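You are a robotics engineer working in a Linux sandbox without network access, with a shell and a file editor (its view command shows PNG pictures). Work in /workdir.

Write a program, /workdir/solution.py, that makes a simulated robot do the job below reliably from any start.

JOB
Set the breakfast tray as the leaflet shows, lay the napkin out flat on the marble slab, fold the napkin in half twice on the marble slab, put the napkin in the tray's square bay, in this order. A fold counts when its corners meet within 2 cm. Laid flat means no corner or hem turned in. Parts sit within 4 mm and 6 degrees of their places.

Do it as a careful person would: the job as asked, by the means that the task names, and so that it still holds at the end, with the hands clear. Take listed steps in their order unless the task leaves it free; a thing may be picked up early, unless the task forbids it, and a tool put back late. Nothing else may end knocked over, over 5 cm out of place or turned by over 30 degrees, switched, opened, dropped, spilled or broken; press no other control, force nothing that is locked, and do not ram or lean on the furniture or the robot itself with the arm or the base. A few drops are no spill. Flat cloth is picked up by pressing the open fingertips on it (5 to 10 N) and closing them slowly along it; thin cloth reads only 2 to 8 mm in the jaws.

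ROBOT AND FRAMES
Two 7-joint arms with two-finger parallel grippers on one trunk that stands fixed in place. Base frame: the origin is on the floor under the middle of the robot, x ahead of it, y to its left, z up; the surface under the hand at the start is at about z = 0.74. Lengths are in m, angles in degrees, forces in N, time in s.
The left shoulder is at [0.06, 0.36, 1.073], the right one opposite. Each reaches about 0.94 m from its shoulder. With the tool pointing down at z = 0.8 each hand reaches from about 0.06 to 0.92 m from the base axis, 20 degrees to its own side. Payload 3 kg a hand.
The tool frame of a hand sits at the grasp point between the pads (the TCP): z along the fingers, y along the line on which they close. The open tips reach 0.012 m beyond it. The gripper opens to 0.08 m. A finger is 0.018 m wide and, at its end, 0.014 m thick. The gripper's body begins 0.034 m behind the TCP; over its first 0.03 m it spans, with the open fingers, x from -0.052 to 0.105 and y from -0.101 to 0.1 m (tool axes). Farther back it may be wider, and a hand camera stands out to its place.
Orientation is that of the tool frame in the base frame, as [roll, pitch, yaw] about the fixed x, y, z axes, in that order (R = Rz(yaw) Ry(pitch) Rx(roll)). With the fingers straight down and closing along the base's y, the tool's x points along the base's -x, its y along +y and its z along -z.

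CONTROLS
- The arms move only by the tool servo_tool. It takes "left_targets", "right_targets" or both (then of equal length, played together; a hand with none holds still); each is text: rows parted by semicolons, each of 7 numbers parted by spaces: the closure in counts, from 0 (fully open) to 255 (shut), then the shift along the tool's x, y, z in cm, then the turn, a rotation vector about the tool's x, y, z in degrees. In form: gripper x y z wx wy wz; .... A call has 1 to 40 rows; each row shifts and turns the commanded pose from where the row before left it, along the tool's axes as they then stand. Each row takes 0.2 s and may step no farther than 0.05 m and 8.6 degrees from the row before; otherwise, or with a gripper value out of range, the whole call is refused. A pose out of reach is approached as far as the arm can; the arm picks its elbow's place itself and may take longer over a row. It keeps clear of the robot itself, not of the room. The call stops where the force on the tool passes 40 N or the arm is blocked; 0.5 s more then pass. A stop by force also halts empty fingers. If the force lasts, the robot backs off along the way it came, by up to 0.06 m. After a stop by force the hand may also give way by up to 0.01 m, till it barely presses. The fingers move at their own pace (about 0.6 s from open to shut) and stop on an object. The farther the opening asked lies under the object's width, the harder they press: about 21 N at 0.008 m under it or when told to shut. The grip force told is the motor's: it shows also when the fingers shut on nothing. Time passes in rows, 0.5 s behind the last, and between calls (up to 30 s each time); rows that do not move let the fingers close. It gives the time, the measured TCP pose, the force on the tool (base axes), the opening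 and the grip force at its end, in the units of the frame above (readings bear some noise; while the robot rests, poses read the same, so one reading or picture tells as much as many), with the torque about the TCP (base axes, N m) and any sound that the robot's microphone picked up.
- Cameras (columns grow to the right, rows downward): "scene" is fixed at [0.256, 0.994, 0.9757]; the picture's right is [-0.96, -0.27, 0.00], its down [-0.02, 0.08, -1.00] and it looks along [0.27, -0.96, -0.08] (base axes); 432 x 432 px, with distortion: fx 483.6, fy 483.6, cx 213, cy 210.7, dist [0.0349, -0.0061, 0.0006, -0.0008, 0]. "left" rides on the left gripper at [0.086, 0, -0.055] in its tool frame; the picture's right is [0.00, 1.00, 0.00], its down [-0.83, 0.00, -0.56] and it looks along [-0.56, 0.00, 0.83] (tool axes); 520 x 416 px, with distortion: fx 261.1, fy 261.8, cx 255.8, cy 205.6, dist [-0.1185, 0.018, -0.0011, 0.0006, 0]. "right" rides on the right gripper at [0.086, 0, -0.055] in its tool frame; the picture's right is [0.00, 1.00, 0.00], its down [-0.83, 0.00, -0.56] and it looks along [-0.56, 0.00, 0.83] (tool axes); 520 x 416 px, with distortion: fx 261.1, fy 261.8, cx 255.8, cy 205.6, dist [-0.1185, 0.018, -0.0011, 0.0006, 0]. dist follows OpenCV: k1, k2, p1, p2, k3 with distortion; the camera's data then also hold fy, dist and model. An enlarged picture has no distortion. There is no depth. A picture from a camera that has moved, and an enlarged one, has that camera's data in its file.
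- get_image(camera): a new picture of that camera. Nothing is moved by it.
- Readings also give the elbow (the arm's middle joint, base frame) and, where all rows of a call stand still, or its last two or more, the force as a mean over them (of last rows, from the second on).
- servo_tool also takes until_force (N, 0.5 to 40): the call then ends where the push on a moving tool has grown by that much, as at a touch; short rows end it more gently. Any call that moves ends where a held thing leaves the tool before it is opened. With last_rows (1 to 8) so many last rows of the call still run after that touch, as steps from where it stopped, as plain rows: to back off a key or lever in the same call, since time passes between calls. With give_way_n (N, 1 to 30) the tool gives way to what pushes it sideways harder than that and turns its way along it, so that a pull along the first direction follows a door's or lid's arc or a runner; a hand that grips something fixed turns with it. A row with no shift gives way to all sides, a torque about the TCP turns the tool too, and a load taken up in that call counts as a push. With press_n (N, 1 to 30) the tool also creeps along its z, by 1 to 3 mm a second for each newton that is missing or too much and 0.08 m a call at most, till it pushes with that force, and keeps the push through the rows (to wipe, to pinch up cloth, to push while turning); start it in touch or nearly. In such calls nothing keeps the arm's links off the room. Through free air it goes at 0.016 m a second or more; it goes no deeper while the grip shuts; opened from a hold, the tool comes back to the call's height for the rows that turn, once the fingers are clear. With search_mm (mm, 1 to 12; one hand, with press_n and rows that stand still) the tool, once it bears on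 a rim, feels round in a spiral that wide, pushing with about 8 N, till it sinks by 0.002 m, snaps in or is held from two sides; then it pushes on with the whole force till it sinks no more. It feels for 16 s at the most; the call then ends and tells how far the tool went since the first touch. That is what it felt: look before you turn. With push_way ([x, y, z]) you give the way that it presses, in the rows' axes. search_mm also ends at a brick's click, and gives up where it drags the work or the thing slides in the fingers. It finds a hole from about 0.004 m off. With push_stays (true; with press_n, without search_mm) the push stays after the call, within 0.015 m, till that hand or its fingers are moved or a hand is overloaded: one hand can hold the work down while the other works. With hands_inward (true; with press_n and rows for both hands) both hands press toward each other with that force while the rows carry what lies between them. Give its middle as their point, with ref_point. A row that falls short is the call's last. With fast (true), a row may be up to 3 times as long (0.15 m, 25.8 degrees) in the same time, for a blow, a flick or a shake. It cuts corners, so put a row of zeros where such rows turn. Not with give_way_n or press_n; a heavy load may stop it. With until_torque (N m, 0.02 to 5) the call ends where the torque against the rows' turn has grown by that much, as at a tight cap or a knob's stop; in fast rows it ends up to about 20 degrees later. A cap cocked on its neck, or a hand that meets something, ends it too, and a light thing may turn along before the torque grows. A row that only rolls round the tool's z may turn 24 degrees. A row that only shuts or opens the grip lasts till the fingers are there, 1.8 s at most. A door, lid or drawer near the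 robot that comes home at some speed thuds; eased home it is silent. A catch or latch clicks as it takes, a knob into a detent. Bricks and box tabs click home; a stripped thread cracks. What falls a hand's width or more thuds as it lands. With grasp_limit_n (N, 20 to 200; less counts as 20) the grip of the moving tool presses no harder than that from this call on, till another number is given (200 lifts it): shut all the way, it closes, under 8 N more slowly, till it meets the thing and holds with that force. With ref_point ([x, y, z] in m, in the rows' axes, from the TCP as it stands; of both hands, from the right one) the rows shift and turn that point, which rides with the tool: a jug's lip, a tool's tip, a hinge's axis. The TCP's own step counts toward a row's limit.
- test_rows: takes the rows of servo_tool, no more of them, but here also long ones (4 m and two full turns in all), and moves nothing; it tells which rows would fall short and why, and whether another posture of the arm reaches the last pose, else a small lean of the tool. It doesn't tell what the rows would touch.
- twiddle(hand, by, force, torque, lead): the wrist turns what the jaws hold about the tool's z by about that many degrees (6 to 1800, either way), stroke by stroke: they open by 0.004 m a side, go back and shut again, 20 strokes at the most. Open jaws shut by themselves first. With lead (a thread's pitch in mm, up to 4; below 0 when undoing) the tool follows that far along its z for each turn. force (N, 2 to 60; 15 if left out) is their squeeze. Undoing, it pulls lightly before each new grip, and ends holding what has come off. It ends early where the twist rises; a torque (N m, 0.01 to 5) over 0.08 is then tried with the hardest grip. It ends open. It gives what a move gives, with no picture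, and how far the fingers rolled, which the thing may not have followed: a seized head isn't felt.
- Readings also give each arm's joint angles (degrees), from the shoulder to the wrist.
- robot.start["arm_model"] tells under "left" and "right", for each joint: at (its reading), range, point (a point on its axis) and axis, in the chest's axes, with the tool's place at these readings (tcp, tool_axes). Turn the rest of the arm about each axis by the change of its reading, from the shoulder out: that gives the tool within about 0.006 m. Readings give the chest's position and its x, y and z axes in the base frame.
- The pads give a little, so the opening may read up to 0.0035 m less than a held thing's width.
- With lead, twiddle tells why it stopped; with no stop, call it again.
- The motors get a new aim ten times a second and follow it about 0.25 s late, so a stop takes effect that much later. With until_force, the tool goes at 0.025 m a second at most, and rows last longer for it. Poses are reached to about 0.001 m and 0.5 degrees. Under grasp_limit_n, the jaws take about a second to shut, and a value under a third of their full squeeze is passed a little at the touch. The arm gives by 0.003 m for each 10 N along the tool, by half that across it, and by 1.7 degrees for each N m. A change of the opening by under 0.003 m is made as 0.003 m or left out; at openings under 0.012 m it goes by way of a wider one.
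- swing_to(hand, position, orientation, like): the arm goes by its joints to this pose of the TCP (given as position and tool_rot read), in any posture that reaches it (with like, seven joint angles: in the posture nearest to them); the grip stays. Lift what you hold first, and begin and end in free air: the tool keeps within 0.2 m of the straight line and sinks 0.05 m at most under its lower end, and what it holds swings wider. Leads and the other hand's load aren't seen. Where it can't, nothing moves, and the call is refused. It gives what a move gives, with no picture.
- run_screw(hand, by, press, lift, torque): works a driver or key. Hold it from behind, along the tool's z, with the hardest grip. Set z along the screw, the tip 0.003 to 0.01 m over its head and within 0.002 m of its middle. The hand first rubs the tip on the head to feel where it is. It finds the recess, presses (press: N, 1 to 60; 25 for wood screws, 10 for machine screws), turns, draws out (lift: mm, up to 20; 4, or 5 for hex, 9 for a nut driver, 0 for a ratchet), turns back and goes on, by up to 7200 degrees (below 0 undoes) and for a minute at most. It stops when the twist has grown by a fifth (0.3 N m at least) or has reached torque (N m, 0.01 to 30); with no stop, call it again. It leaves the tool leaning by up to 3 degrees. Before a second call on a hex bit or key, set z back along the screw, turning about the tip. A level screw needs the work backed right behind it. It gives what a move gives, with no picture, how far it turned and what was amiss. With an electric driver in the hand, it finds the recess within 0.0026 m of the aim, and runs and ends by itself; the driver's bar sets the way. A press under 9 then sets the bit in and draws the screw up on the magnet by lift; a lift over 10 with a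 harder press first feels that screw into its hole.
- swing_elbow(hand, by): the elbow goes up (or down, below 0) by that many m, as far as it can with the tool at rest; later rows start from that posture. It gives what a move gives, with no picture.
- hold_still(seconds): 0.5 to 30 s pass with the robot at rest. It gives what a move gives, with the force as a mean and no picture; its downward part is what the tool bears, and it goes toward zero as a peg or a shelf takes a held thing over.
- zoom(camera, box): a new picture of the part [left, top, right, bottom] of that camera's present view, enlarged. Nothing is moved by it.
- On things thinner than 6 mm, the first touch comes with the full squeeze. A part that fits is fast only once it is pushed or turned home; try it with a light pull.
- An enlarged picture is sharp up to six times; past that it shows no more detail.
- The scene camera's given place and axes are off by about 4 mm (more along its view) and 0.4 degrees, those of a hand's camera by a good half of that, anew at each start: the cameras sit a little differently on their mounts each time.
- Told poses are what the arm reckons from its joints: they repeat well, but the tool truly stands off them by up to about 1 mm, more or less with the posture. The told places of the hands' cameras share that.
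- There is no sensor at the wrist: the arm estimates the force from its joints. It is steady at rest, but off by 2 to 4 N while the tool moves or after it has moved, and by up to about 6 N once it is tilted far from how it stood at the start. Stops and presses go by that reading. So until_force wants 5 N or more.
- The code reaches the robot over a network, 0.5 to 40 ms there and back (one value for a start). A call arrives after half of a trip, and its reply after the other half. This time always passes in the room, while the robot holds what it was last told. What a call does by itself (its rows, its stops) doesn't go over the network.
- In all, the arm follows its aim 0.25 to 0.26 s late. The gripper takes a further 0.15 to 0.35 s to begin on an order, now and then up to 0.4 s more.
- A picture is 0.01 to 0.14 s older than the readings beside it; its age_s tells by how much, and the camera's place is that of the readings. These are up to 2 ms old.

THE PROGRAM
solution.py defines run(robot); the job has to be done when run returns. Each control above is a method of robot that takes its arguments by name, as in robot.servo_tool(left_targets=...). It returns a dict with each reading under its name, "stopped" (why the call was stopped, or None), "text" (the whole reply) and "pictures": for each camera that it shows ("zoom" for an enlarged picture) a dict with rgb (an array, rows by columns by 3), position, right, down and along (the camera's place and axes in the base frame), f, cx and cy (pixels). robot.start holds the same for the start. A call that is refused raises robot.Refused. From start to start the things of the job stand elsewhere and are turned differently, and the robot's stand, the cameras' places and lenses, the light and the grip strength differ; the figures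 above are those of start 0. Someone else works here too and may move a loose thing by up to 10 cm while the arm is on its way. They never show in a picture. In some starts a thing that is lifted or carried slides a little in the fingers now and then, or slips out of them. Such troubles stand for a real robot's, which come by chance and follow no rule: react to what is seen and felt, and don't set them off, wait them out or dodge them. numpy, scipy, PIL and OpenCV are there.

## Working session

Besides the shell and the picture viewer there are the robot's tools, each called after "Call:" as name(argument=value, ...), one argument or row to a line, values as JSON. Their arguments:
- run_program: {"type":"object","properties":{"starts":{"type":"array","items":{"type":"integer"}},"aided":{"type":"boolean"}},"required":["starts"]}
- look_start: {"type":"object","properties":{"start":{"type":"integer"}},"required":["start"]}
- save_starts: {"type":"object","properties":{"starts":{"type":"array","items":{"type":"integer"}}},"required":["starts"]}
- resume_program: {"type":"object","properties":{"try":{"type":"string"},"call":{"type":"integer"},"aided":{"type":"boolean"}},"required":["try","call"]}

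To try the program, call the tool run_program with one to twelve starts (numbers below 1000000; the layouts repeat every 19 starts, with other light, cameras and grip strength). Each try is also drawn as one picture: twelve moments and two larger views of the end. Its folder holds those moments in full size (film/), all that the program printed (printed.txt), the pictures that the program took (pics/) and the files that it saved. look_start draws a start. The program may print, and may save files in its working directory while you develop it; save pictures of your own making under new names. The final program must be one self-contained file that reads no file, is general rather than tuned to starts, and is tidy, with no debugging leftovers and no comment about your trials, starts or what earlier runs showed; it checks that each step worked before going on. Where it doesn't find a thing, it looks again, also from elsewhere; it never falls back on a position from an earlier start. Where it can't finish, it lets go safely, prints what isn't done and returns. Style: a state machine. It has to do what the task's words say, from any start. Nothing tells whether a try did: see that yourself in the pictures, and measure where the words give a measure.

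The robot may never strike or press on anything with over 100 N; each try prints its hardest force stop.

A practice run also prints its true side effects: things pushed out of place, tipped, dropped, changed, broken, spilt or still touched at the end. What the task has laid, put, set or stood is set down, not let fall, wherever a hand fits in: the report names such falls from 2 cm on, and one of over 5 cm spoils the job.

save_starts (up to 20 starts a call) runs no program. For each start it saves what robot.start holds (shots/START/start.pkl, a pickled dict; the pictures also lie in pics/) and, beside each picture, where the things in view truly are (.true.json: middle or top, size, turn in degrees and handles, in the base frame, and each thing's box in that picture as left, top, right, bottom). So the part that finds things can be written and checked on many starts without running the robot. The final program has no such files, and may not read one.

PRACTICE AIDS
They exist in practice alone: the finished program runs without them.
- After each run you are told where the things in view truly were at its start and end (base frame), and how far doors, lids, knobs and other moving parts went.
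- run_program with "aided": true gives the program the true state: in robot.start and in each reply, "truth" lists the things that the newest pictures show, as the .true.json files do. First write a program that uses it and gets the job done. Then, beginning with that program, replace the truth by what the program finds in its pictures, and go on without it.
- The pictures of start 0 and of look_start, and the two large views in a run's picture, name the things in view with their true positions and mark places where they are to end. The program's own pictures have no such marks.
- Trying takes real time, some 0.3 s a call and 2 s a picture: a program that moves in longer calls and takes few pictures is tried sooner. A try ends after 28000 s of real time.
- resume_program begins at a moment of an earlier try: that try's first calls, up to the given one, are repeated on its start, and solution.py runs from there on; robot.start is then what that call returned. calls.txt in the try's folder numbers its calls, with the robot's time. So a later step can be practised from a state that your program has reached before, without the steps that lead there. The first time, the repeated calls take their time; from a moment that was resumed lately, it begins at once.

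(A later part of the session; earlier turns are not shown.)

```bash
cd /workdir; cut -c1-420 runs/047_start0/log.txt
```

```text
  SWING right [  0.3258  -0.0296   0.8796  89.8     -0.104  -29.7998] [48.8, -0.3, 2.8, 153.9, -74.4, 24.0, 30.8]
right hand would fall short: row 7 (row 7: the arm would meet the robot's body; short by 0.016 m and 0.0 degrees; no clear posture reaches the last pose from here; it does with the tool turned by [-9.0, 11.0, -5.0] degrees about the base axes)
RES -0.03 -30 the robot's body/0.016 | the robot's body/0.017 | the robot's body/0.017 | the robot's body/0.009 | the robot's body/0.008
RES -0.03 -25 ok | ok | ok | ok | ok
RES -0.03 -20 ok | ok | ok | ok | ok
RES -0.03 -15 ok | ok | ok | ok | ok
  SWING right [  0.3258  -0.0698   0.8804  90.0536  -0.1814 -30.0001] [79.9, -5.4, -33.0, 159.0, -81.8, 24.6, 32.6]
RES -0.07 -30 the robot's body/0.016 | the robot's body/0.019 | the robot's body/0.019 | the robot's body/0.011 | the robot's body/0.009
RES -0.07 -25 ok | ok | ok | ok | ok
RES -0.07 -20 ok | ok | ok | ok | ok
RES -0.07 -15 ok | ok | ok | ok | ok
  SWING right [  0.325   -0.1092   0.8802  90.0536  -0.1814 -30.0001] [48.3, -8.7, -7.2, 163.9, -86.8, 20.4, 33.2]
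RES -0.11 -30 the robot's body/0.016 | the robot's body/0.019 | the robot's body/0.019 | the robot's body/0.011 | the robot's body/0.009
RES -0.11 -25 ok | ok | ok | ok | ok
RES -0.11 -20 ok | ok | ok | ok | ok
RES -0.11 -15 ok | ok | ok | ok | ok
  SWING right [  0.3247  -0.1504   0.8801  90.1      0.0524 -30.    ] [17.0, -13.2, 17.1, 168.0, -93.0, 12.6, 34.6]
RES -0.15 -30 the robot's body/0.016 | the robot's body/0.017 | the robot's body/0.017 | the robot's body/0.009 | the robot's body/0.009
RES -0.15 -25 ok | ok | ok | ok | ok
RES -0.15 -20 ok | ok | ok | ok | ok
RES -0.15 -15 ok | ok | ok | ok | ok
  SWING right [  0.3251  -0.1894   0.8803  90.2268   0.014  -30.0001] [25.5, -15.8, 0.2, 171.1, -102.6, 12.8, 35.4]
RES -0.19 -30 the robot's body/0.017 | the robot's body/0.019 | the robot's body/0.019 | the robot's body/0.011 | the robot's body/0.009
RES -0.19 -25 ok | ok | ok | ok | ok
RES -0.19 -20 ok | ok | ok | ok | ok
RES -0.19 -15 ok | ok | ok | ok | ok
```

```bash
cd /workdir && wc -l src/*.py dev/*.py && cat src/10_base.py
```

```text
   384 src/10_base.py
    69 src/20_calib.py
    95 src/25_outlines.py
   135 src/30_parts.py
   206 src/40_room.py
   347 src/50_tray.py
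   134 src/60_cloth.py
   488 src/70_napkin.py
   225 src/90_job.py
   120 dev/base0.py
    11 dev/build.py
    15 dev/clib.py
    59 dev/devlog.py
     6 dev/ed.py
    14 dev/h.py
    50 dev/h_cloth.py
    29 dev/ik.py
    22 dev/lib.py
    15 dev/lint.py
    23 dev/mkh.py
    15 dev/mont.py
     1 dev/notray.py
     6 dev/rep.py
    22 dev/see.py
    22 dev/sm.py
    10 dev/summ.py
    11 dev/t_cal.py
    13 dev/t_close.py
    13 dev/t_conf.py
    11 dev/t_corner.py
    13 dev/t_down.py
    17 dev/t_edge.py
    12 dev/t_flat0.py
    20 dev/t_flat1.py
    17 dev/t_grips.py
    14 dev/t_heap.py
    14 dev/t_heap2.py
    11 dev/t_hover.py
    19 dev/t_inhand.py
    32 dev/t_layouts.py
    25 dev/t_leaf0.py
    15 dev/t_leaf1.py
    20 dev/t_manifold.py
    14 dev/t_manifold2.py
    22 dev/t_out.py
    20 dev/t_parts0.py
    40 dev/t_parts1.py
    33 dev/t_parts2.py
    47 dev/t_prof.py
    13 dev/t_sheet.py
    17 dev/t_stance.py
     6 dev/t_tips.py
    17 dev/t_tray0.py
    23 dev/t_tray1.py
    21 dev/t_tray2.py
     1 dev/v.py
    19 dev/vec.py
    12 dev/x_all.py
     8 dev/x_dress.py
    56 dev/x_edge.py
    42 dev/x_fold.py
    34 dev/x_fold1.py
    30 dev/x_fold2.py
     8 dev/x_hand.py
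    46 dev/x_hem.py
    24 dev/x_iron.py
    14 dev/x_job.py
    34 dev/x_pinch.py
    23 dev/x_post.py
     8 dev/x_spread.py
    25 dev/x_two.py
    18 dev/x_util.py
  3475 total
"""Sets the breakfast tray, lays the napkin flat, folds it twice and puts it in the tray's bay."""
import collections
import contextlib
import copy
import enum
import itertools

import cv2
import numpy as np
from scipy import ndimage, optimize
from scipy.spatial.transform import Rotation

TABLE = 0.74
UP = np.array([0.0, 0.0, 1.0])
HANDS = ("left", "right")
SIDE = {"left": 1, "right": -1}
OTHER = {"left": "right", "right": "left"}
SHOULDER = {"left": np.array([0.06, 0.36]), "right": np.array([0.06, -0.36])}
WRIST_RANGE = {"left": (-195, 105), "right": (-105, 195)}
OPEN = 0.08
TIP = 0.012
CAMERA_AT = np.array([0.0855, 0.0, -0.054])
CAMERA_PITCH = 34.0


class Trouble(Exception):
    """A step did not work out."""


# ---------------------------------------------------------------- geometry

def unit(degrees):
    a = np.radians(degrees)
    return np.stack([np.cos(a), np.sin(a)], -1)


def bearing(v):
    v = np.asarray(v)
    return np.degrees(np.arctan2(v[..., 1], v[..., 0]))


def wrap(degrees, period=360.0):
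    return (degrees + period / 2) % period - period / 2


def norm(v):
    return np.linalg.norm(v, axis=-1)


def lift(xy, z):
    xy = np.asarray(xy, float)[..., :2]
    return np.concatenate([xy, np.broadcast_to(z, xy.shape[:-1])[..., None]], -1)


def to_world(frame, points):
    """Points given in a planar frame (x, y, heading) as points of the base frame."""
    points = np.array(points, float)
    points[..., :2] = frame[:2] + points[..., :1] * unit(frame[2]) + points[..., 1:2] * unit(frame[2] + 90)
    return points


def to_frame(frame, points):
    points = np.array(points, float)
    d = points[..., :2] - frame[:2]
    points[..., :2] = np.stack([d @ unit(frame[2]), d @ unit(frame[2] + 90)], -1)
    return points


def turned(v, about, degrees):
    return Rotation.from_rotvec(np.multiply(about, degrees), degrees=True).apply(v)


def pose(xy, z, yaw, pitch=0.0, lean=(0.0, 0.0)):
    """A tool pose as (x, y, z, yaw, tilt about x, tilt about y).

    Yaw is the way the camera faces. Pitch tilts the wrist that way, about the closing line; lean tilts it
    toward a direction of the base frame, by the vector's length in degrees.
    """
    toward = pitch * unit(yaw) + lean
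    return np.array([xy[0], xy[1], z, yaw, -toward[1], toward[0]], float)


def shifted(p, dx=0.0, dy=0.0, dz=0.0):
    return p + [dx, dy, dz, 0, 0, 0]


def at_height(p, z):
    return shifted(p, dz=z - p[2])


def axes(p):
    tilt = Rotation.from_rotvec([p[4], p[5], 0], degrees=True)
    return (tilt * Rotation.from_euler("z", p[3], degrees=True)).as_matrix() @ np.diag([-1.0, 1.0, -1.0])


def pose_from(position, rot, near_yaw):
    matrix = Rotation.from_euler("xyz", rot, degrees=True).as_matrix()
    up = -matrix[:, 2]
    axis = np.cross([0, 0, 1], up)
    tilt = axis / max(norm(axis), 1e-9) * np.arccos(np.clip(up[2], -1, 1))
    yaw = bearing(-(Rotation.from_rotvec(-tilt).as_matrix() @ matrix)[:, 0])
    return np.array([*position, near_yaw + wrap(yaw - near_yaw), *np.degrees(tilt[:2])])


def viewpoint(target, distance, yaw, slant=0.0):
    """The pose whose camera looks at a table point from that far, slanted from straight down."""
    p = pose((0, 0), 0, yaw, CAMERA_PITCH - slant)
    back = np.array([*(-np.sin(np.radians(slant)) * unit(yaw)), np.cos(np.radians(slant))])
    p[:3] = lift(target, TABLE) + distance * back - axes(p) @ CAMERA_AT
    return p


def wrist_allows(hand, p):
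    low, high = WRIST_RANGE[hand]
    return low <= p[3] - bearing(p[:2] - SHOULDER[hand]) <= high


# ---------------------------------------------------------------- pictures

def box_points(x, y, z):
    return np.array([[a, b, c] for a in x for b in y for c in z])


class View:
    """A picture of a hand camera with its place, corrected by that camera's calibration.

    Its tones are the logs of red over green and of green over blue, both zero on marble, and of the brightness.
    """

    def __init__(self, picture, tool, opening, correction, white):
        self.rgb, self.white = picture["rgb"], white
        self.size = np.array(self.rgb.shape[1::-1])
        self.focal = np.array([picture["f"], picture.get("fy", picture["f"])])
        self.middle = np.array([picture["cx"], picture["cy"]])
        self.dist = np.array(picture.get("dist", np.zeros(5)), float)
        self.told_position = np.array(picture["position"], float)
        self.told_axes = np.array([picture["right"], picture["down"], picture["along"]], float).T
        self.tool, self.opening, self.floor = tool, opening, 0.0
        self.correct(correction)
        self.free = self._unhidden()
        log = np.log(cv2.GaussianBlur(self.rgb.astype(np.float32), (0, 0), 0.9) + 8)
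        red, green, blue = np.moveaxis(log, -1, 0)
        self.tones = np.float32(np.stack([red - green - white[0], green - blue - white[1], log.mean(-1)], -1))

    def correct(self, correction):
        """Applies a shift and a turn of the camera on its mount, and a shift in the base frame."""
        self.correction = correction
        self.position = self.told_position + self.told_axes @ correction[:3] + correction[6:]
        self.axes = self.told_axes @ Rotation.from_rotvec(correction[3:6]).as_matrix()

    def project(self, points):
        d = np.float32((np.asarray(points) - self.position) @ self.axes)
        depth = np.maximum(d[..., 2], 1e-3)
        x, y = np.clip(d[..., 0] / depth, -2, 2), np.clip(d[..., 1] / depth, -2, 2)
        k1, k2, p1, p2, _ = self.dist.tolist()
        r2 = x * x + y * y
        k = 1 + k1 * r2 + k2 * r2 * r2
        bent = [x * k + 2 * p1 * x * y + p2 * (r2 + 2 * x * x), y * k + p1 * (r2 + 2 * y * y) + 2 * p2 * x * y]
        return np.stack(bent, -1) * self.focal + self.middle

    def ground(self, pixels, z=TABLE):
        """Where the rays of these pixels meet the level z."""
        flat = ((np.asarray(pixels, float) - self.middle) / self.focal).reshape(-1, 1, 2)
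        rays = lift(cv2.undistortPoints(flat, np.eye(3), self.dist)[:, 0], 1.0) @ self.axes.T
        return (self.position + rays * ((z - self.position[2]) / rays[:, 2:]))[:, :2]

    def _unhidden(self):
        """The pixels that the hand's own fingers and body leave free."""
        free = np.ones(self.rgb.shape[:2], np.uint8)
        gap = self.opening / 2
        blocks = [box_points((-0.03, 0.022), (y, y + 0.04), (-0.04, -0.032)) for y in np.arange(-0.1, 0.09, 0.04)]
        for s in (-1, 1):
            pad = box_points((-0.011, 0.011), (s * (gap - 0.002), s * (gap + 0.016)), (-0.009, 0.014))
            root = box_points((-0.012, 0.012), (s * (gap + 0.004), s * (gap + 0.028)), (-0.04, -0.026))
            blocks += [pad, np.vstack([pad[::2], root])]
        for block in blocks:
            self._hide(free, self.tool[:3] + block @ axes(self.tool).T)
        free[[0, -1]] = free[:, [0, -1]] = 0
        return free

    def _hide(self, free, points):
        cv2.fillConvexPoly(free, cv2.convexHull(np.round(self.project(points)).astype(np.int32)), 0)

    def behind(self, bodies, floor=0.0):
        """The same view without what lies under the floor, or what these bodies, each given by its points, cover."""
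        view = copy.copy(self)
        view.free, view.floor = self.free.copy(), floor
        for points in bodies:
            self._hide(view.free, points)
        return view

    def sample(self, image, pixels, border=cv2.BORDER_REPLICATE):
        flat = np.asarray(pixels, np.float32).reshape(-1, 2)
        padded = np.pad(flat, ((0, -len(flat) % 512), (0, 0))).reshape(-1, 512, 2)
        values = cv2.remap(image, padded, None, cv2.INTER_LINEAR, borderMode=border)
        return values.reshape(-1, *image.shape[2:])[:len(flat)].reshape(*pixels.shape[:-1], *image.shape[2:])

    def sees(self, pixels):
        return self.sample(self.free, pixels, cv2.BORDER_CONSTANT) > 0

    def tones_at(self, points):
        """The tones at these points, and which of the points are in sight."""
        pixels = self.project(points)
        return self.sample(self.tones, pixels), self.sees(pixels) & (points[..., 2] > self.floor)

    def contrast(self, points, normals, reach, sharp=False):
        """How plainly an edge shows across each point, from 0 to 1, and which of the points are in sight.

        With sharp, what goes on changing outside the edge, as in soft shade or in print, does not count.
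        """
        weights = np.float32([2.5, 2.0, 1.0])
        (inner, seen), (outer, seen_too) = (self.tones_at(points + s * reach * normals) for s in (-1, 1))
        step = norm((inner - outer) * weights)
        noise = norm((self.tones_at(points + 3 * reach * normals)[0] - outer) * weights) if sharp else 0.0
        return (step - noise) / (step + noise + 0.15), seen & seen_too


def make_grid(low, high, step):
    x, y = (np.arange(a, b + step / 2, step) for a, b in zip(low, high))
    return np.stack(np.meshgrid(x, y, indexing="ij"), -1)


# ---------------------------------------------------------------- the arms

def counts(opening):
    return int(round(np.clip(255 * (1 - opening / OPEN), 0, 255)))


class Arms:
    """Moves the hands to poses of the base frame and takes their pictures."""

    def __init__(self, robot):
        self.robot = robot
        self.reading = robot.start
        self.aim = {hand: np.zeros(6) for hand in HANDS}
        self.aim = {hand: self.measured(hand) for hand in HANDS}
        self.closure = {hand: counts(self.opening(hand)) for hand in HANDS}
        self.correction = {hand: np.zeros(9) for hand in HANDS}
        self.white = {hand: np.array([0.11, 0.12]) for hand in HANDS}
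        self.lens = {}

    def measured(self, hand):
        return pose_from(self.reading[hand + "_position"], self.reading[hand + "_tool_rot"], self.aim[hand][3])

    def opening(self, hand):
        return self.reading[hand + "_grip_width"]

    def force(self, hand):
        return np.array(self.reading.get(hand + "_mean force", self.reading[hand + "_force"]))

    def _track(self, paths, step, turn):
        """The poses, row by row, that take each hand through its waypoints in step with the other."""
        tracks = {hand: [self.aim[hand]] for hand in paths}
        for goals in zip(*paths.values()):
            spans = [goal - track[-1] for goal, track in zip(goals, tracks.values())]
            n = max(max(norm(s[:3]) / step, np.hypot(s[3], norm(s[4:])) * 1.15 / turn) for s in spans)
            n = max(1, int(np.ceil(n - 1e-6)))
            for span, track in zip(spans, tracks.values()):
                start = track[-1]
                track += [start + span * (i + 1) / n for i in range(n)]
        return tracks

    def _rows(self, hand, track, closure=None):
        """The rows of a track, in the course of which the fingers go evenly to the closure, if one is given."""
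        rows = []
        closures = np.linspace(self.closure[hand], self.closure[hand] if closure is None else closure, len(track))
        for a, b, fingers in zip(track, track[1:], closures[1:]):
            shift = axes(a).T @ (b[:3] - a[:3]) * 100
            turn = Rotation.from_matrix(axes(a).T @ axes(b)).as_rotvec(degrees=True)
            rows.append(f"{fingers:.0f} " + " ".join(f"{v:.4f}" for v in (*shift, *turn)))
        return rows

    def _servo(self, rows, **options):
        self.reading = self.robot.servo_tool(**{h + "_targets": ";".join(r) for h, r in rows.items()}, **options)
        if "40 N" in (self.reading["stopped"] or ""): print("HARD", self.reading["clock"], options, self.reading["stopped"][:150])  #dev
        return self.reading["stopped"]

    def move_both(self, paths, step=0.045, turn=8.4, settle=0, **options):
        """Runs the waypoints of one hand or both. Tells why the move ended early, or None."""
        tracks = self._track(paths, step, turn)
        tracks = {hand: track + [track[-1]] * settle for hand, track in tracks.items()}
        for first in range(0, len(next(iter(tracks.values()))) - 1, 40):
            part = {hand: track[first:first + 41] for hand, track in tracks.items()}
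            stopped = self._servo({hand: self._rows(hand, track) for hand, track in part.items()}, **options)
            for hand, track in part.items():
                self.aim[hand] = track[-1]
                miss = self.measured(hand) - track[-1]
                if stopped or norm(miss[:3]) > 0.003 or norm(miss[3:]) > 1.5:
                    self.aim[hand] = self.measured(hand)
                if not stopped and (norm(miss[:3]) > 0.012 or norm(miss[3:]) > 5):
                    stopped = "fell short"
                    print("SHORT", hand, miss, track[-1], [l for l in self.reading["text"].split("\n") if "reach" in l or hand + "_joint" in l])  #dev
            if stopped:
                return stopped
        return None

    def move(self, hand, *waypoints, **options):
        return self.move_both({hand: waypoints}, **options)

    def twist(self, hand):
        """How far the upper arm or the forearm is rolled out of the arm's upright plane."""
        return np.abs(self.reading[hand + "_joint angles"])[[2, 4]].max()

    def raise_elbow(self, hand):
        if self.twist(hand) > 25:
            print("  elbow", hand, self.reading[hand + "_joint angles"], self.reading["clock"], end=" ")  #dev
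            with contextlib.suppress(self.robot.Refused):
                self.reading = self.robot.swing_elbow(hand=hand, by=0.2)
            print("->", self.reading[hand + "_joint angles"], self.reading["clock"], np.round((self.measured(hand) - self.aim[hand]) * [1000, 1000, 1000, 1, 1, 1], 1))  #dev

    def swing(self, hand, goal, roll=0.0):
        """Goes to the goal by the joints, into the posture with the elbow upright and the forearm rolled that far."""
        rot = Rotation.from_matrix(axes(goal)).as_euler("xyz", degrees=True)
        s, aside = SIDE[hand], float(bearing(goal[:2] - SHOULDER[hand]))
        like = [-s * aside, 0, 0, 145, roll, 40, s * (float(goal[3]) - aside) - roll]
        try:
            self.reading = self.robot.swing_to(hand=hand, position=goal[:3].tolist(), orientation=rot.tolist(), like=like)
        except self.robot.Refused as refusal:
            raise Trouble(f"the {hand} arm finds no way back") from refusal
        self.aim[hand] = goal.copy()
        self.aim[hand] = self.measured(hand)
        print("  SWING", hand, self.aim[hand], self.reading[hand + "_joint angles"])  #dev

    def home_in(self, hand, goal, tolerance=0.0006):
        """Takes out what a free hand's measured pose still lacks of the goal."""
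        for _ in range(3):
            miss = goal - self.measured(hand)
            if norm(miss[:3]) < tolerance and norm(miss[3:]) < 0.6:
                break
            if self.move(hand, self.aim[hand] + miss, settle=1):
                return
        self.aim[hand] = goal.copy()

    def reaches(self, paths):
        """Whether the arms can follow these waypoints from where they are."""
        if not all(wrist_allows(hand, p) for hand, path in paths.items() for p in path):
            return False
        tracks = self._track(paths, 0.15, 30)
        rows = {hand + "_targets": ";".join(self._rows(hand, track)) for hand, track in tracks.items()}
        try:
            return "fall short" not in self.robot.test_rows(**rows)["text"]
        except self.robot.Refused:
            return False

    def set_opening(self, hand, opening):
        """The opening that the next move goes to."""
        self.closure[hand] = counts(opening)

    def grip(self, hands, *openings, **options):
        """Takes the fingers of these hands through the openings while the arms stand still."""
        for hand in hands:
            self.set_opening(hand, openings[-1])
        return self._servo({hand: [f"{counts(w)} 0 0 0 0 0 0" for w in openings] for hand in hands}, **options)

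    def move_fingers(self, goals, opening, steps, **options):
        """Takes the fingers evenly to that opening while their hands move to the goals."""
        rows = {hand: self._rows(hand, np.linspace(self.aim[hand], goal, steps + 1), counts(opening))
                for hand, goal in goals.items()}
        for hand, goal in goals.items():
            self.set_opening(hand, opening)
            rows[hand] += self._rows(hand, [goal] * 3)
        stopped = self._servo(rows, **options)
        for hand, goal in goals.items():
            self.aim[hand] = self.measured(hand) if stopped or options else goal
        return stopped

    def look(self, hand):
        picture = self.robot.get_image(camera=hand)["pictures"][hand]
        return View(picture, self.measured(hand), self.opening(hand), self.correction[hand], self.white[hand])

    def zoom(self, hand, points):
        """An enlarged picture that takes in these points, as far as the camera sees them."""
        whole = self.lens.get(hand) or self.look(hand)
        self.lens[hand] = whole
        tool = self.measured(hand)
        in_tool = (np.reshape(points, (-1, 3)) - tool[:3]) @ axes(tool)
        pixels = whole.project(whole.tool[:3] + in_tool @ axes(whole.tool).T)
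        low, high = np.clip(pixels.min(0), 0, whole.size), np.clip(pixels.max(0), 0, whole.size)
        span = whole.size * np.clip(np.max((high - low) / whole.size), 0.17, 1.0)
        corner = np.clip((low + high - span) / 2, 0, whole.size - span)
        box = [int(v) for v in (*corner, *(corner + span))]
        picture = self.robot.zoom(camera=hand, box=box)["pictures"]["zoom"]
        return View(picture, tool, self.opening(hand), self.correction[hand], self.white[hand])
```

```bash
cd /workdir && cat src/70_napkin.py
```

```text
# ---------------------------------------------------------------- handling the napkin

TOUCH = TABLE + TIP
HOVER = TABLE + 0.09
JAWS = 0.04
TABLE_EDGE = -0.225
OVERHANG = 0.016
WORK_LINE = 0.02
DIAGONAL, FIRST_HEM, SECOND_HEM = (0.01, 0.01, 45), (0.012, 0.007, 0), (0.007, 0.012, 90)
ANY_WAY = (DIAGONAL, FIRST_HEM, SECOND_HEM)
FOLDED_SIZE = NAPKIN * np.array([[1, 1], [1, 0.5], [0.5, 0.5]])


def pinch_pose(frame, way, yaw, pitch=0.0, lean=(0.0, 0.0)):
    """The pose, near that yaw, that closes on a place of the cloth. The way gives the place and the inward line."""
    inward = frame[2] + way[2]
    return pose(to_world(frame, way[:2]), TOUCH, yaw + wrap(inward + 90 - yaw, 180), pitch, lean)


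def adjacent(a, b):
    return sum(a.kind) % 2 != sum(b.kind) % 2


def hanging_yaw(hand, pair):
    """The yaw at which to take that hand's corner for the jaws to come square to the hem as it hangs between the hands."""
    frame = pair[hand].frame
    x, y = to_frame(frame, pair[OTHER[hand]].frame[:2])
    hem, turn = (frame[2], 45) if x > y else (frame[2] + 90, -45)
    return -90 * SIDE[hand] - turn - wrap(-90 * SIDE[hand] - hem)


def side_by_side(frame, z, half, lean=0.0, splay=0.0):
    """The poses of both hands on either side of a frame, closing along it, leaning ahead and apart."""
    return {hand: pose(to_world(frame, (0, s * half)), TABLE + z, frame[2] - 90 * s, 0,
                       lean * unit(frame[2]) + splay * unit(frame[2] + 90 * s)) for hand, s in SIDE.items()}


def paths(*stages):
    return {hand: [stage[hand] for stage in stages] for hand in stages[0]}


class NapkinHandler:
    """Spreads, folds and stows the napkin."""

    FOLD_PATH = ((0.14, 0.135), (0.085, 0.085), (0.045, 0.048), (0.019, 0.023))

    def __init__(self, cell):
        self.cell, self.arms, self.room = cell, cell.arms, cell.room
        self.view = self.sheet = None
        self.heading = 0.0
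        self.folds = None
        self.missed = []

    # looking

    def overview(self, hand, x=0.0, y=0.0):
        """An enlarged picture of the slab, or of a place beside it, from above."""
        room = self.room
        self.arms.set_opening(hand, OPEN)
        for distance, slant in ((0.47, 24), (0.47, 31), (0.44, 38)):
            if self.cell.travel(hand, viewpoint(room.on_slab(x + 0.09, y), distance, 0, slant)):
                return self.arms.zoom(hand, lift(to_world(room.slab, rectangle((x - 0.03, y), (0.44, 0.54))), TABLE))
        raise Trouble("there is no view of the slab")

    def ground(self):
        """The part of the table on which the napkin may lie."""
        return to_world(self.room.slab, make_grid((TABLE_EDGE + 0.003, -0.5), (self.leaflet_foot() + 0.03, 0.34), 0.0015))

    def survey(self):
        """Finds the napkin as it lies now, looking beside the slab where it runs out of the picture."""
        room = self.room
        for hand, y in (("right", 0.0), ("right", -0.27), ("left", 0.25)):
            self.cell.park(OTHER[hand])
            self.view = self.overview(hand, y=y)
            self.sheet = find_sheet(self.view, self.ground(), self.heading)
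            note(self.view, (), "survey")  #dev
            print("  sheet", self.sheet and (to_frame(room.slab, self.sheet.frame), self.sheet.size, round(self.sheet.fill, 3)))  #dev
            if self.sheet and np.abs(to_frame(room.slab, self.sheet.points)[:, 1] - y).max() < 0.265:
                self.heading = self.sheet.frame[2]
                return self.sheet
        raise Trouble("the napkin is nowhere to be seen")

    def leaflet_foot(self):
        """How far ahead of the slab's middle the leaflet begins."""
        room = self.room
        return min(to_frame(room.slab, to_world(room.leaflet, [[0, -0.17], [0, 0.17]]))[:, 0])

    def open_corner(self, far, hand):
        """That corner of the napkin's rectangle, told by its checks."""
        guess = sheet_corner(self.sheet, far, hand)
        return max((fit_corner(self.view, guess._replace(kind=kind), 0.014, 8) for kind in KINDS), key=lambda c: c.score)

    def on_slab(self):
        return np.all(np.abs(to_frame(self.room.slab, self.sheet.points)) < SLAB / 2 + 0.015)

    def faces(self, heading, slack=12):
        return abs(wrap(self.heading - heading)) < slack

    def reaches_edge(self):
        return to_frame(self.room.slab, self.sheet.points)[:, 0].min() < TABLE_EDGE + 0.006

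    def has_size(self, folds):
        """Whether the napkin is a smooth rectangle, as large as that many folds leave it."""
        excess = self.sheet.size - FOLDED_SIZE[folds]
        hidden = 0.03 * self.reaches_edge()
        return self.sheet.fill > 0.86 and np.all((excess > -0.016 - np.array([hidden, 0])) & (excess < 0.026))

    def lies_flat(self):
        """Whether the napkin shows its whole square on the slab, with all four corners turned out."""
        if not (self.has_size(0) and self.on_slab() and self.faces(self.room.slab[2], 15)):
            return False
        corners = [self.open_corner(far, hand) for far in (False, True) for hand in HANDS]
        print("  flat", *["%d%d %.2f %s" % (*c.kind, c.score, c.frame) for c in corners])  #dev
        return min(corner.score for corner in corners) > 0.75

    def near_end(self):
        """Where the napkin's near end lies at each side, in the slab's frame, also where it is beyond the table."""
        sheet, places = self.sheet, {}
        hidden = FOLDED_SIZE[self.folds][0] - sheet.size[0] + 0.003 if self.reaches_edge() else 0.0
        whole = sheet._replace(frame=np.append(to_world(sheet.frame, (-hidden / 2, 0)), sheet.frame[2]), size=sheet.size + (hidden, 0))
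        for hand in HANDS:
            corner = sheet_corner(whole, False, hand)
            places[hand] = to_frame(self.room.slab, corner.frame[:2])
            if self.folds < 2:
                corner = checks_corner(self.view, corner, CLOTH + 0.002 * self.folds)
                print("  end", hand, places[hand], to_frame(self.room.slab, corner.frame[:2]), corner.kind, round(corner.score, 2))  #dev
                told = slice(0, 1 if self.folds and hand == "right" else 2)
                places[hand][told] = to_frame(self.room.slab, corner.frame[:2])[told]
        return places

    def overhangs(self):
        """Whether the near end sticks out over the table's edge as far as the fingers need."""
        if not (self.reaches_edge() and self.faces(self.room.slab[2], 5)):
            return False
        ends = np.array(list(self.near_end().values()))
        return np.all(np.abs(TABLE_EDGE - ends[:, 0] - OVERHANG) < 0.0055) and abs(ends[:, 1].mean() - WORK_LINE) < 0.02

    def off_bay(self):
        """Where the napkin's middle lies from the middle of the tray's bay."""
        return to_frame(self.room.tray, self.sheet.frame[:2]) - BAY

    def in_bay(self):
        reach = np.abs(to_frame(self.room.tray, self.sheet.points) - BAY).max(-1)
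        print("  bay", self.off_bay(), np.percentile(reach, [99, 99.8, 100]))  #dev
        return np.percentile(reach, 99.8) < BAY_SIDE / 2

    # the fingers

    def stances(self, hand, frame, ways, yaw, lean=(0.0, 0.0)):
        """The ways, pitches and poses in which the hand has room to pinch there, with both fingers on the table."""
        for way, turn, pitch in itertools.product(ways, (0, -180, 180), (0, -15, 15)):
            p = pinch_pose(frame, way, yaw + turn, pitch, lean)
            nearest = to_frame(self.room.slab, p[:2])[0] - JAWS / 2 * abs(unit(p[3])[1])
            if (nearest > TABLE_EDGE + 0.003 and wrist_allows(hand, p) and arm_strain(hand, p) < 1
                    and self.room.clearance(shifted(p, dz=0.01), hand_points(JAWS)) > 0.005):
                yield way, pitch, p

    def hover(self, hand, frame, ways, yaw, lean=(0.0, 0.0)):
        """Takes the hand over the cloth in the first way that has room. Gives that way and the hand's pitch."""
        self.arms.set_opening(hand, JAWS)
        for way, pitch, p in self.stances(hand, frame, ways, yaw, lean):
            if self.cell.travel(hand, at_height(p, HOVER)) and self.arms.reaches({hand: [p]}):
                return way, pitch
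        raise Trouble(f"the {hand} hand cannot get at the napkin")

    def touch(self, hand, p):
        """Lowers the fingertips until they bear on the cloth."""
        if self.arms.move(hand, shifted(p, dz=0.03), settle=2):
            raise Trouble("something is in the way of the fingers")
        self.arms.move(hand, shifted(p, dz=-0.008), step=0.004, until_force=5)

    def pinch(self, hand, p):
        """Presses the open fingertips on the cloth, closes them along it and lifts it a little."""
        arms = self.arms
        self.touch(hand, p)
        arms.grip([hand], JAWS, JAWS, 0.014, 0, 0, 0, press_n=7)
        arms.aim[hand] = arms.measured(hand)
        print("  PINCH", hand, p, arms.aim[hand][2], arms.opening(hand))  #dev
        arms.move(hand, shifted(p, dz=0.025), step=0.01, settle=1)
        print("    width", arms.opening(hand))  #dev
        return self.holds(hand)

    def holds(self, hand):
        return self.arms.closure[hand] == counts(0) and self.arms.opening(hand) > 0.0001

    def rise(self, hand):
        """Opens the fingers and takes them off the cloth."""
        arms = self.arms
        arms.set_opening(hand, JAWS)
        arms.move(hand, arms.aim[hand], at_height(arms.aim[hand], max(arms.aim[hand][2], HOVER)), settle=2)

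    def release(self, hand):
        self.arms.grip([hand], JAWS, JAWS)
        self.rise(hand)
        with self.cell.keeping_off(OTHER[hand]):
            self.cell.park(hand)

    def take_corner(self, hand, corner, ways, yaw, lean=(0.0, 0.0)):
        way, pitch = self.hover(hand, corner.frame, ways, yaw, lean)
        for _ in range(3):
            view = self.arms.look(hand)
            corner = fit_corner(view, corner, 0.024, 12)
            note(view, [corner])  #dev
            if corner.score < 0.55:
                break
            if self.pinch(hand, pinch_pose(corner.frame, way, self.arms.aim[hand][3], pitch, lean)):
                return corner
            inward = unit(corner.frame[2] + way[2])
            lean = lean - inward * (inward @ lean)
            self.rise(hand)
        raise Trouble("a corner of the napkin was not caught")

    def carry(self, waypoints, **options):
        stopped = self.arms.move_both(waypoints, **options)
        print("  carry", *[(self.arms.measured(h)[:4], self.arms.opening(h)) for h in waypoints], stopped or "")  #dev
        if stopped or not all(self.holds(hand) for hand in waypoints):
            raise Trouble(f"the napkin was not carried ({stopped or 'it slipped'})")

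    def let_go(self, strokes, opening=0.03):
        """Opens the fingers and strokes the cloth that they held flat, each hand by its own shift."""
        arms = self.arms
        for hand in strokes:
            arms.set_opening(hand, opening)
        arms.move_both({hand: [arms.aim[hand]] for hand in strokes}, settle=3)
        ends = {hand: shifted(arms.aim[hand], *stroke) for hand, stroke in strokes.items()}
        arms.move_both({hand: [end] for hand, end in ends.items()}, step=0.008)
        arms.move_both({hand: [at_height(end, HOVER)] for hand, end in ends.items()}, step=0.02)

    def smooth(self, hand, frame, way, yaw):
        """Pins the cloth near a corner with one finger, and strokes the tip out flat with the other."""
        arms, inward = self.arms, unit(frame[2] + way[2])
        stroke = 0.05 if way[2] == 45 else 0.042
        for pitch in (0, -8, -16):
            end = shifted(pinch_pose(frame, way, yaw, pitch, 1.4 * inward), *(0.017 * inward))
            if self.room.clearance(shifted(end, dz=0.007), hand_points(0.013 + stroke)):
                break
        else:
            print("  NOROOM")  #dev
            return
        start = shifted(end, *((stroke / 2 + 0.002) * inward))
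        arms.set_opening(hand, 0.013)
        if not self.cell.travel(hand, at_height(start, HOVER)):
            raise Trouble(f"the {hand} hand cannot get over the napkin's corner")
        self.touch(hand, start)
        arms.move_fingers({hand: at_height(end, arms.aim[hand][2])}, 0.013 + stroke, 9, press_n=4)
        print("  smooth", pitch, arms.aim[hand], arms.opening(hand), arms.force(hand))  #dev
        arms.move(hand, at_height(arms.aim[hand], HOVER), step=0.02)

    def slide(self, goal, floor=TABLE):
        """Presses the open fingers on the middle of the napkin and slides it to that place and heading."""
        arms, hand, frame = self.arms, "right", self.sheet.frame
        turn = 1.04 * (goal[2] - frame[2])
        start, end = (pose(place, floor + TIP, s * turn / 2) for place, s in ((frame, -1), (goal, 1)))
        arms.set_opening(hand, 0.07)
        if not self.cell.travel(hand, at_height(start, HOVER)):
            raise Trouble("the hand cannot get over the napkin")
        self.touch(hand, start)
        stopped = arms.move(hand, at_height(end, arms.aim[hand][2]), step=0.008, turn=4, press_n=4, settle=1)
        arms.aim[hand] = arms.measured(hand)
        print("  slide", stopped, arms.aim[hand])  #dev
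        arms.move(hand, at_height(arms.aim[hand], HOVER), step=0.02)
        self.heading = goal[2]

    # laying it flat

    def take_rim(self, hand, grip, yaw):
        """Takes the napkin by a place on its rim, and deeper in where the fingers come up empty."""
        way, pitch = self.hover(hand, grip.frame, ANY_WAY, yaw)
        for depth in (0.0, 0.008, 0.016):
            if self.pinch(hand, pinch_pose(grip.frame, np.add(way, (depth, depth, 0)), self.arms.aim[hand][3], pitch)):
                return
            self.rise(hand)
        raise Trouble("the rim of the napkin was not caught")

    def take(self, hand, grip, yaw):
        self.missed.append(grip.frame[:2])
        print("  take", hand, grip)  #dev
        if grip.kind:
            self.take_corner(hand, grip, ANY_WAY, yaw)
        else:
            self.take_rim(hand, grip, yaw)
        print("  twist", hand, self.arms.aim[hand][3] - yaw)  #dev

    def best_pair(self, grips):
        """The grips for both hands that are most like the two ends of one hem, or None."""
        middle, options = self.sheet.points.mean(0), []
        for left, right in itertools.permutations(grips, 2):
            across = (left.frame - right.frame)[:2]
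            if 0.2 < norm(across) < 0.335 and (not (left.kind and right.kind) or adjacent(left, right)):
                aside = abs((middle - left.frame[:2]) @ unit(bearing(across) + 90))
                through_middle = max(norm(across) - 0.25, 0) * max(0.05 - aside, 0)
                worth = left.score + right.score + across[1] - 5 * max(0.03 - across[1], 0) - 300 * through_middle
                options.append((worth, {"left": left, "right": right}))
        for worth, pair in sorted(options, key=lambda option: -option[0])[:200]:
            if all(any(self.stances(hand, grip.frame, ANY_WAY, hanging_yaw(hand, pair))) for hand, grip in pair.items()):
                print("  pair", round(worth, 2))  #dev
                return pair
        return None

    def draw_out(self, hand):
        """Lifts the napkin by what the hand holds of it, and lays it out toward the hand's own side."""
        arms, s = self.arms, SIDE[hand]
        places = ((-0.15, -0.1, 0.42), (-0.1, -0.02, 0.26), (0.0, 0.11, 0.08), (0.03, 0.15, 0.05), (0.03, 0.15, 0.02))
        path = [pose(self.room.on_slab(x, WORK_LINE + s * y), TABLE + z, -45 * s) for x, y, z in places]
        self.carry({hand: [at_height(arms.aim[hand], max(arms.aim[hand][2], TABLE + 0.2)), *path]}, step=0.03, settle=2)
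        self.let_go({hand: (0.01, 0.02 * s)})
        self.missed.clear()

    def shake_out(self, grips):
        """Takes the napkin by the best grip alone and draws it out."""
        for grip in grips:
            hand = "left" if grip.frame[1] > self.room.slab[1] - 0.03 else "right"
            if any(self.stances(hand, grip.frame, ANY_WAY, -90 * SIDE[hand])):
                self.cell.park(OTHER[hand])
                self.take(hand, grip, -90 * SIDE[hand])
                return self.draw_out(hand)
        raise Trouble("no hand can get at the napkin")

    def spread(self, one_handed):
        """Takes the napkin by the two likeliest corners of a hem, stretches it between them and lays it down."""
        grips = [grip for grip in find_grips(self.view, self.sheet) if all(norm(grip.frame[:2] - place) > 0.03 for place in self.missed)]
        self.folds, self.heading = None, self.room.slab[2]
        pair = None if one_handed else self.best_pair(grips)
        note(self.view, pair.values() if pair else grips[:1], "pair")  #dev
        if not pair:
            return self.shake_out(grips)
        first, second = sorted(HANDS, key=lambda hand: pair[hand].score)
        self.cell.park(second)
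        self.take(first, pair[first], hanging_yaw(first, pair))
        with self.cell.keeping_off(first):
            self.take(second, pair[second], hanging_yaw(second, pair))
        half = self.stretch()
        if half < 0.195:
            return self.lay_down(half)
        self.release(first)
        self.draw_out(second)

    def abreast(self, x, z, half, yaw=-90, lean=0):
        """The poses of both hands, side by side over the slab; the yaw is the left one's."""
        line = WORK_LINE + max(half - 0.145, 0)
        return {hand: pose(self.room.on_slab(x, line + SIDE[hand] * half), TABLE + z, SIDE[hand] * yaw, 0, (lean, 0))
                for hand in HANDS}

    def stretch(self):
        """Hangs the napkin between the hands and draws it taut. Gives half of the span."""
        arms = self.arms
        half = min(norm((arms.aim["left"] - arms.aim["right"])[:2]) / 2, 0.12)
        raised = {hand: at_height(arms.aim[hand], TABLE + 0.14) for hand in HANDS}
        self.carry(paths(raised, self.abreast(-0.1, 0.36, half)), step=0.03, settle=2)
        for hand in HANDS:
            arms.raise_elbow(hand)
        arms.move_both(paths(self.abreast(-0.1, 0.36, 0.2)), step=0.006, until_force=5)
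        half = norm((arms.measured("left") - arms.measured("right"))[:2]) / 2
        print("  half", half, arms.force("left"), arms.force("right"))  #dev
        snap(arms.robot, "taut")  #dev
        if not all(self.holds(hand) for hand in HANDS):
            raise Trouble("the napkin slipped")
        return half

    def lay_down(self, half):
        """Lets the hanging napkin down beyond the table's edge, and draws it over that and along the slab."""
        half -= 0.005
        end = min(0.12, self.leaflet_foot() - 0.035)
        for back, lean in ((-0.28, 12), (-0.26, 12), (-0.24, 0)):
            way = paths(self.abreast(back, 0.36, half, lean=lean), self.abreast(back, 0.2, half, lean=lean),
                        self.abreast(-0.2, 0.15, half), self.abreast(-0.05, 0.06, half, -45), self.abreast(end - 0.04, 0.035, half, 0))
            if self.arms.reaches(way):
                break
        print("  back", back)  #dev
        self.carry(way, step=0.025)
        self.carry(paths(self.abreast(end, 0.017, half, 0)), step=0.01, settle=1)
        self.let_go({hand: (0, 0.04 * SIDE[hand]) for hand in HANDS})
        self.missed.clear()

    def smooth_spread(self):
        """Smooths the two corners by which the napkin was held, and any other that does not lie well."""
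        for hand in ("right", "left"):
            self.cell.park(OTHER[hand])
            for far in (True, False):
                corner = self.open_corner(far, hand)
                if far or corner.score < 0.88:
                    sideways = 0 if abs(wrap(corner.frame[2] - self.heading, 180)) > 45 else 90
                    self.smooth(hand, corner.frame, (0.011, 0.011, sideways), 0)

    # folding

    def offer(self):
        """Slides the napkin till its near end sticks out over the table's edge."""
        slab, frame = self.room.slab, self.sheet.frame
        reach = self.sheet.size[0] / 2 - 0.002
        if self.reaches_edge() and self.faces(slab[2], 10):
            left, right = self.near_end().values()
            reach = to_frame(slab, frame[:2])[0] - (left[0] + right[0]) / 2
            if self.folds == 0:
                self.sheet = self.sheet._replace(frame=np.append(frame[:2], slab[2] + bearing(left - right) - 90))
        self.slide(np.append(self.room.on_slab(TABLE_EDGE - OVERHANG + reach, WORK_LINE), slab[2]))

    def scoop_pose(self, hand, tip, opening, splay):
        """The pose, leaning toward the robot, that has the lower fingertip at this place of the slab's frame."""
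        p = side_by_side(self.room.slab, 0, 0, -30, splay)[hand]
        _, across, along = axes(p).T
        p[:3] = lift(self.room.on_slab(*tip[:2]), TABLE + tip[2]) + SIDE[hand] * opening / 2 * across - TIP * along
        return p

    def scoop(self, places, depth=0.014, splay=0.0):
        """Gets a finger of each hand under the overhanging end at its place, and lifts that end between the jaws."""
        arms, opening = self.arms, 0.05
        under, above, shut = {}, {}, {}
        for hand, (x, y) in places.items():
            tip = np.array([x, y, -0.35 * (TABLE_EDGE - x)]) + depth * np.array([0.5, 0, -0.87]) - (0.005, 0, 0.003)
            under[hand] = self.scoop_pose(hand, tip, opening, splay)
            above[hand] = shifted(under[hand], *(-0.05 * axes(under[hand])[:, 2]))
            shut[hand] = self.scoop_pose(hand, (TABLE_EDGE - 0.0035, y, 0.005), 0, splay)
        for hand in sorted(places, reverse=True):
            arms.set_opening(hand, opening)
            with self.cell.keeping_off(OTHER[hand]):
                if not self.cell.travel(hand, above[hand]):
                    raise Trouble(f"the {hand} hand cannot get to the table's edge")
            print("  joints", hand, arms.reading[hand + "_joint angles"])  #dev
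        if arms.move_both(paths(under), step=0.01, settle=2) or arms.move_fingers(shut, 0, 10):
            raise Trouble("the fingers did not get under the napkin")
        intool(self, "shut")  #dev
        [fingers(self, hand, "shut") for hand in places]  #dev
        if not all(self.holds(hand) for hand in places):
            raise Trouble("the napkin's end was not caught")

    def fold(self):
        """Takes the near end by both sides and lays it on the far end, which it finds on the way."""
        arms, room = self.arms, self.room
        left, right = self.near_end().values()
        inset, splay = 0.011, 6 * self.folds
        self.scoop({"left": left - (0, inset), "right": right + (0, inset)}, 0.014 + 0.002 * self.folds, splay)
        width, line = (left - right)[1], (left + right)[1] / 2
        half = norm((arms.aim["left"] - arms.aim["right"])[:2]) / 2
        far = min(0.045, self.leaflet_foot() - 0.08)
        folds, self.folds = self.folds, None
        self.carry(paths(*(side_by_side(np.append(room.on_slab(x, line), room.slab[2]), z, half, lean, splay)
                           for x, z, lean in ((-0.22, 0.08, -15), (far - 0.224, 0.16, 0)))), step=0.02)
        snap(arms.robot, "up")  #dev
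        below = Sheet(np.append(room.on_slab(far - 0.08, line), room.slab[2]), np.array([0.16, width]))
        corners = {hand: sheet_corner(below, True, hand) for hand in HANDS}
        for stage, (back, z) in enumerate(self.FOLD_PATH):
            left, right = (corner.frame[:2] for corner in corners.values())
            heading = bearing(left - right) - 90
            aside = (norm(left - right) - width) / 2 * folds
            frame = np.append(to_world(np.append((left + right) / 2, heading), (-back, aside)), heading)
            self.carry(paths(side_by_side(frame, z + 0.003 * folds, half, 0, splay)), step=0.015, settle=2 * (stage % 2))
            if stage == 1:
                snap(arms.robot, "k1")  #dev
                views = {hand: arms.look(hand) for hand in HANDS}
                corners = {hand: fit_corner(views[hand], corner, 0.03, 10) for hand, corner in corners.items()}
                [note(views[h], [corners[h]], "k1") for h in HANDS]  #dev
                if min(corner.score for corner in corners.values()) < 0.62:
                    raise Trouble("the far corners of the napkin do not show")
        intool(self, "end")  #dev
        [fingers(self, hand, "end") for hand in HANDS]  #dev
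        arms.move_fingers({hand: shifted(arms.aim[hand], *(0.012 * unit(heading))) for hand in HANDS}, 0.04, 6)
        [fingers(self, hand, "open") for hand in HANDS]  #dev
        arms.move_both({hand: [at_height(arms.aim[hand], HOVER)] for hand in HANDS}, step=0.02)
        self.heading, self.folds = heading - 90 * (folds == 0), folds + 1

    # putting it away

    def stow(self):
        """Takes the napkin by its last fold, lifts it and lays it down in the bay."""
        arms, room, hand = self.arms, self.room, "right"
        place = np.mean(list(self.near_end().values()), 0)
        self.scoop({hand: place}, 0.016)
        slab = [(room.on_slab(x, place[1]), z, lean) for x, z, lean in ((-0.22, 0.08, -15), (-0.16, 0.22, 0))]
        bay = [(to_world(room.tray, BAY + (x, 0)), z, 0) for x, z in ((0.075, 0.22), (0.07, 0.17), (0.02, 0.135), (-0.03, 0.08), (-0.062, 0.032))]
        for k in (slab, bay[:2], bay[2:3], bay[3:4], bay[4:]):
            self.carry({hand: [pose(xy, TABLE + z, room.tray[2] + 90, 0, (lean, 0)) for xy, z, lean in k]}, step=0.02, settle=2)
            report(arms.robot, "stow")  #dev
        arms.move_fingers({hand: shifted(arms.aim[hand], -0.008)}, 0.04, 6)
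        arms.move(hand, at_height(arms.aim[hand], HOVER), step=0.02)

    def centre_in_bay(self):
        tray = self.room.tray
        self.slide(np.append(to_world(tray, BAY), tray[2]), TRAY_FLOOR)

    def free_hands(self):
        """Lays down on the slab what the hands still hold of the napkin, and takes them off it."""
        first, second = sorted(HANDS, key=self.holds)
        self.release(first)
        if self.holds(second):
            self.folds = None
            self.draw_out(second)
        self.release(second)
```

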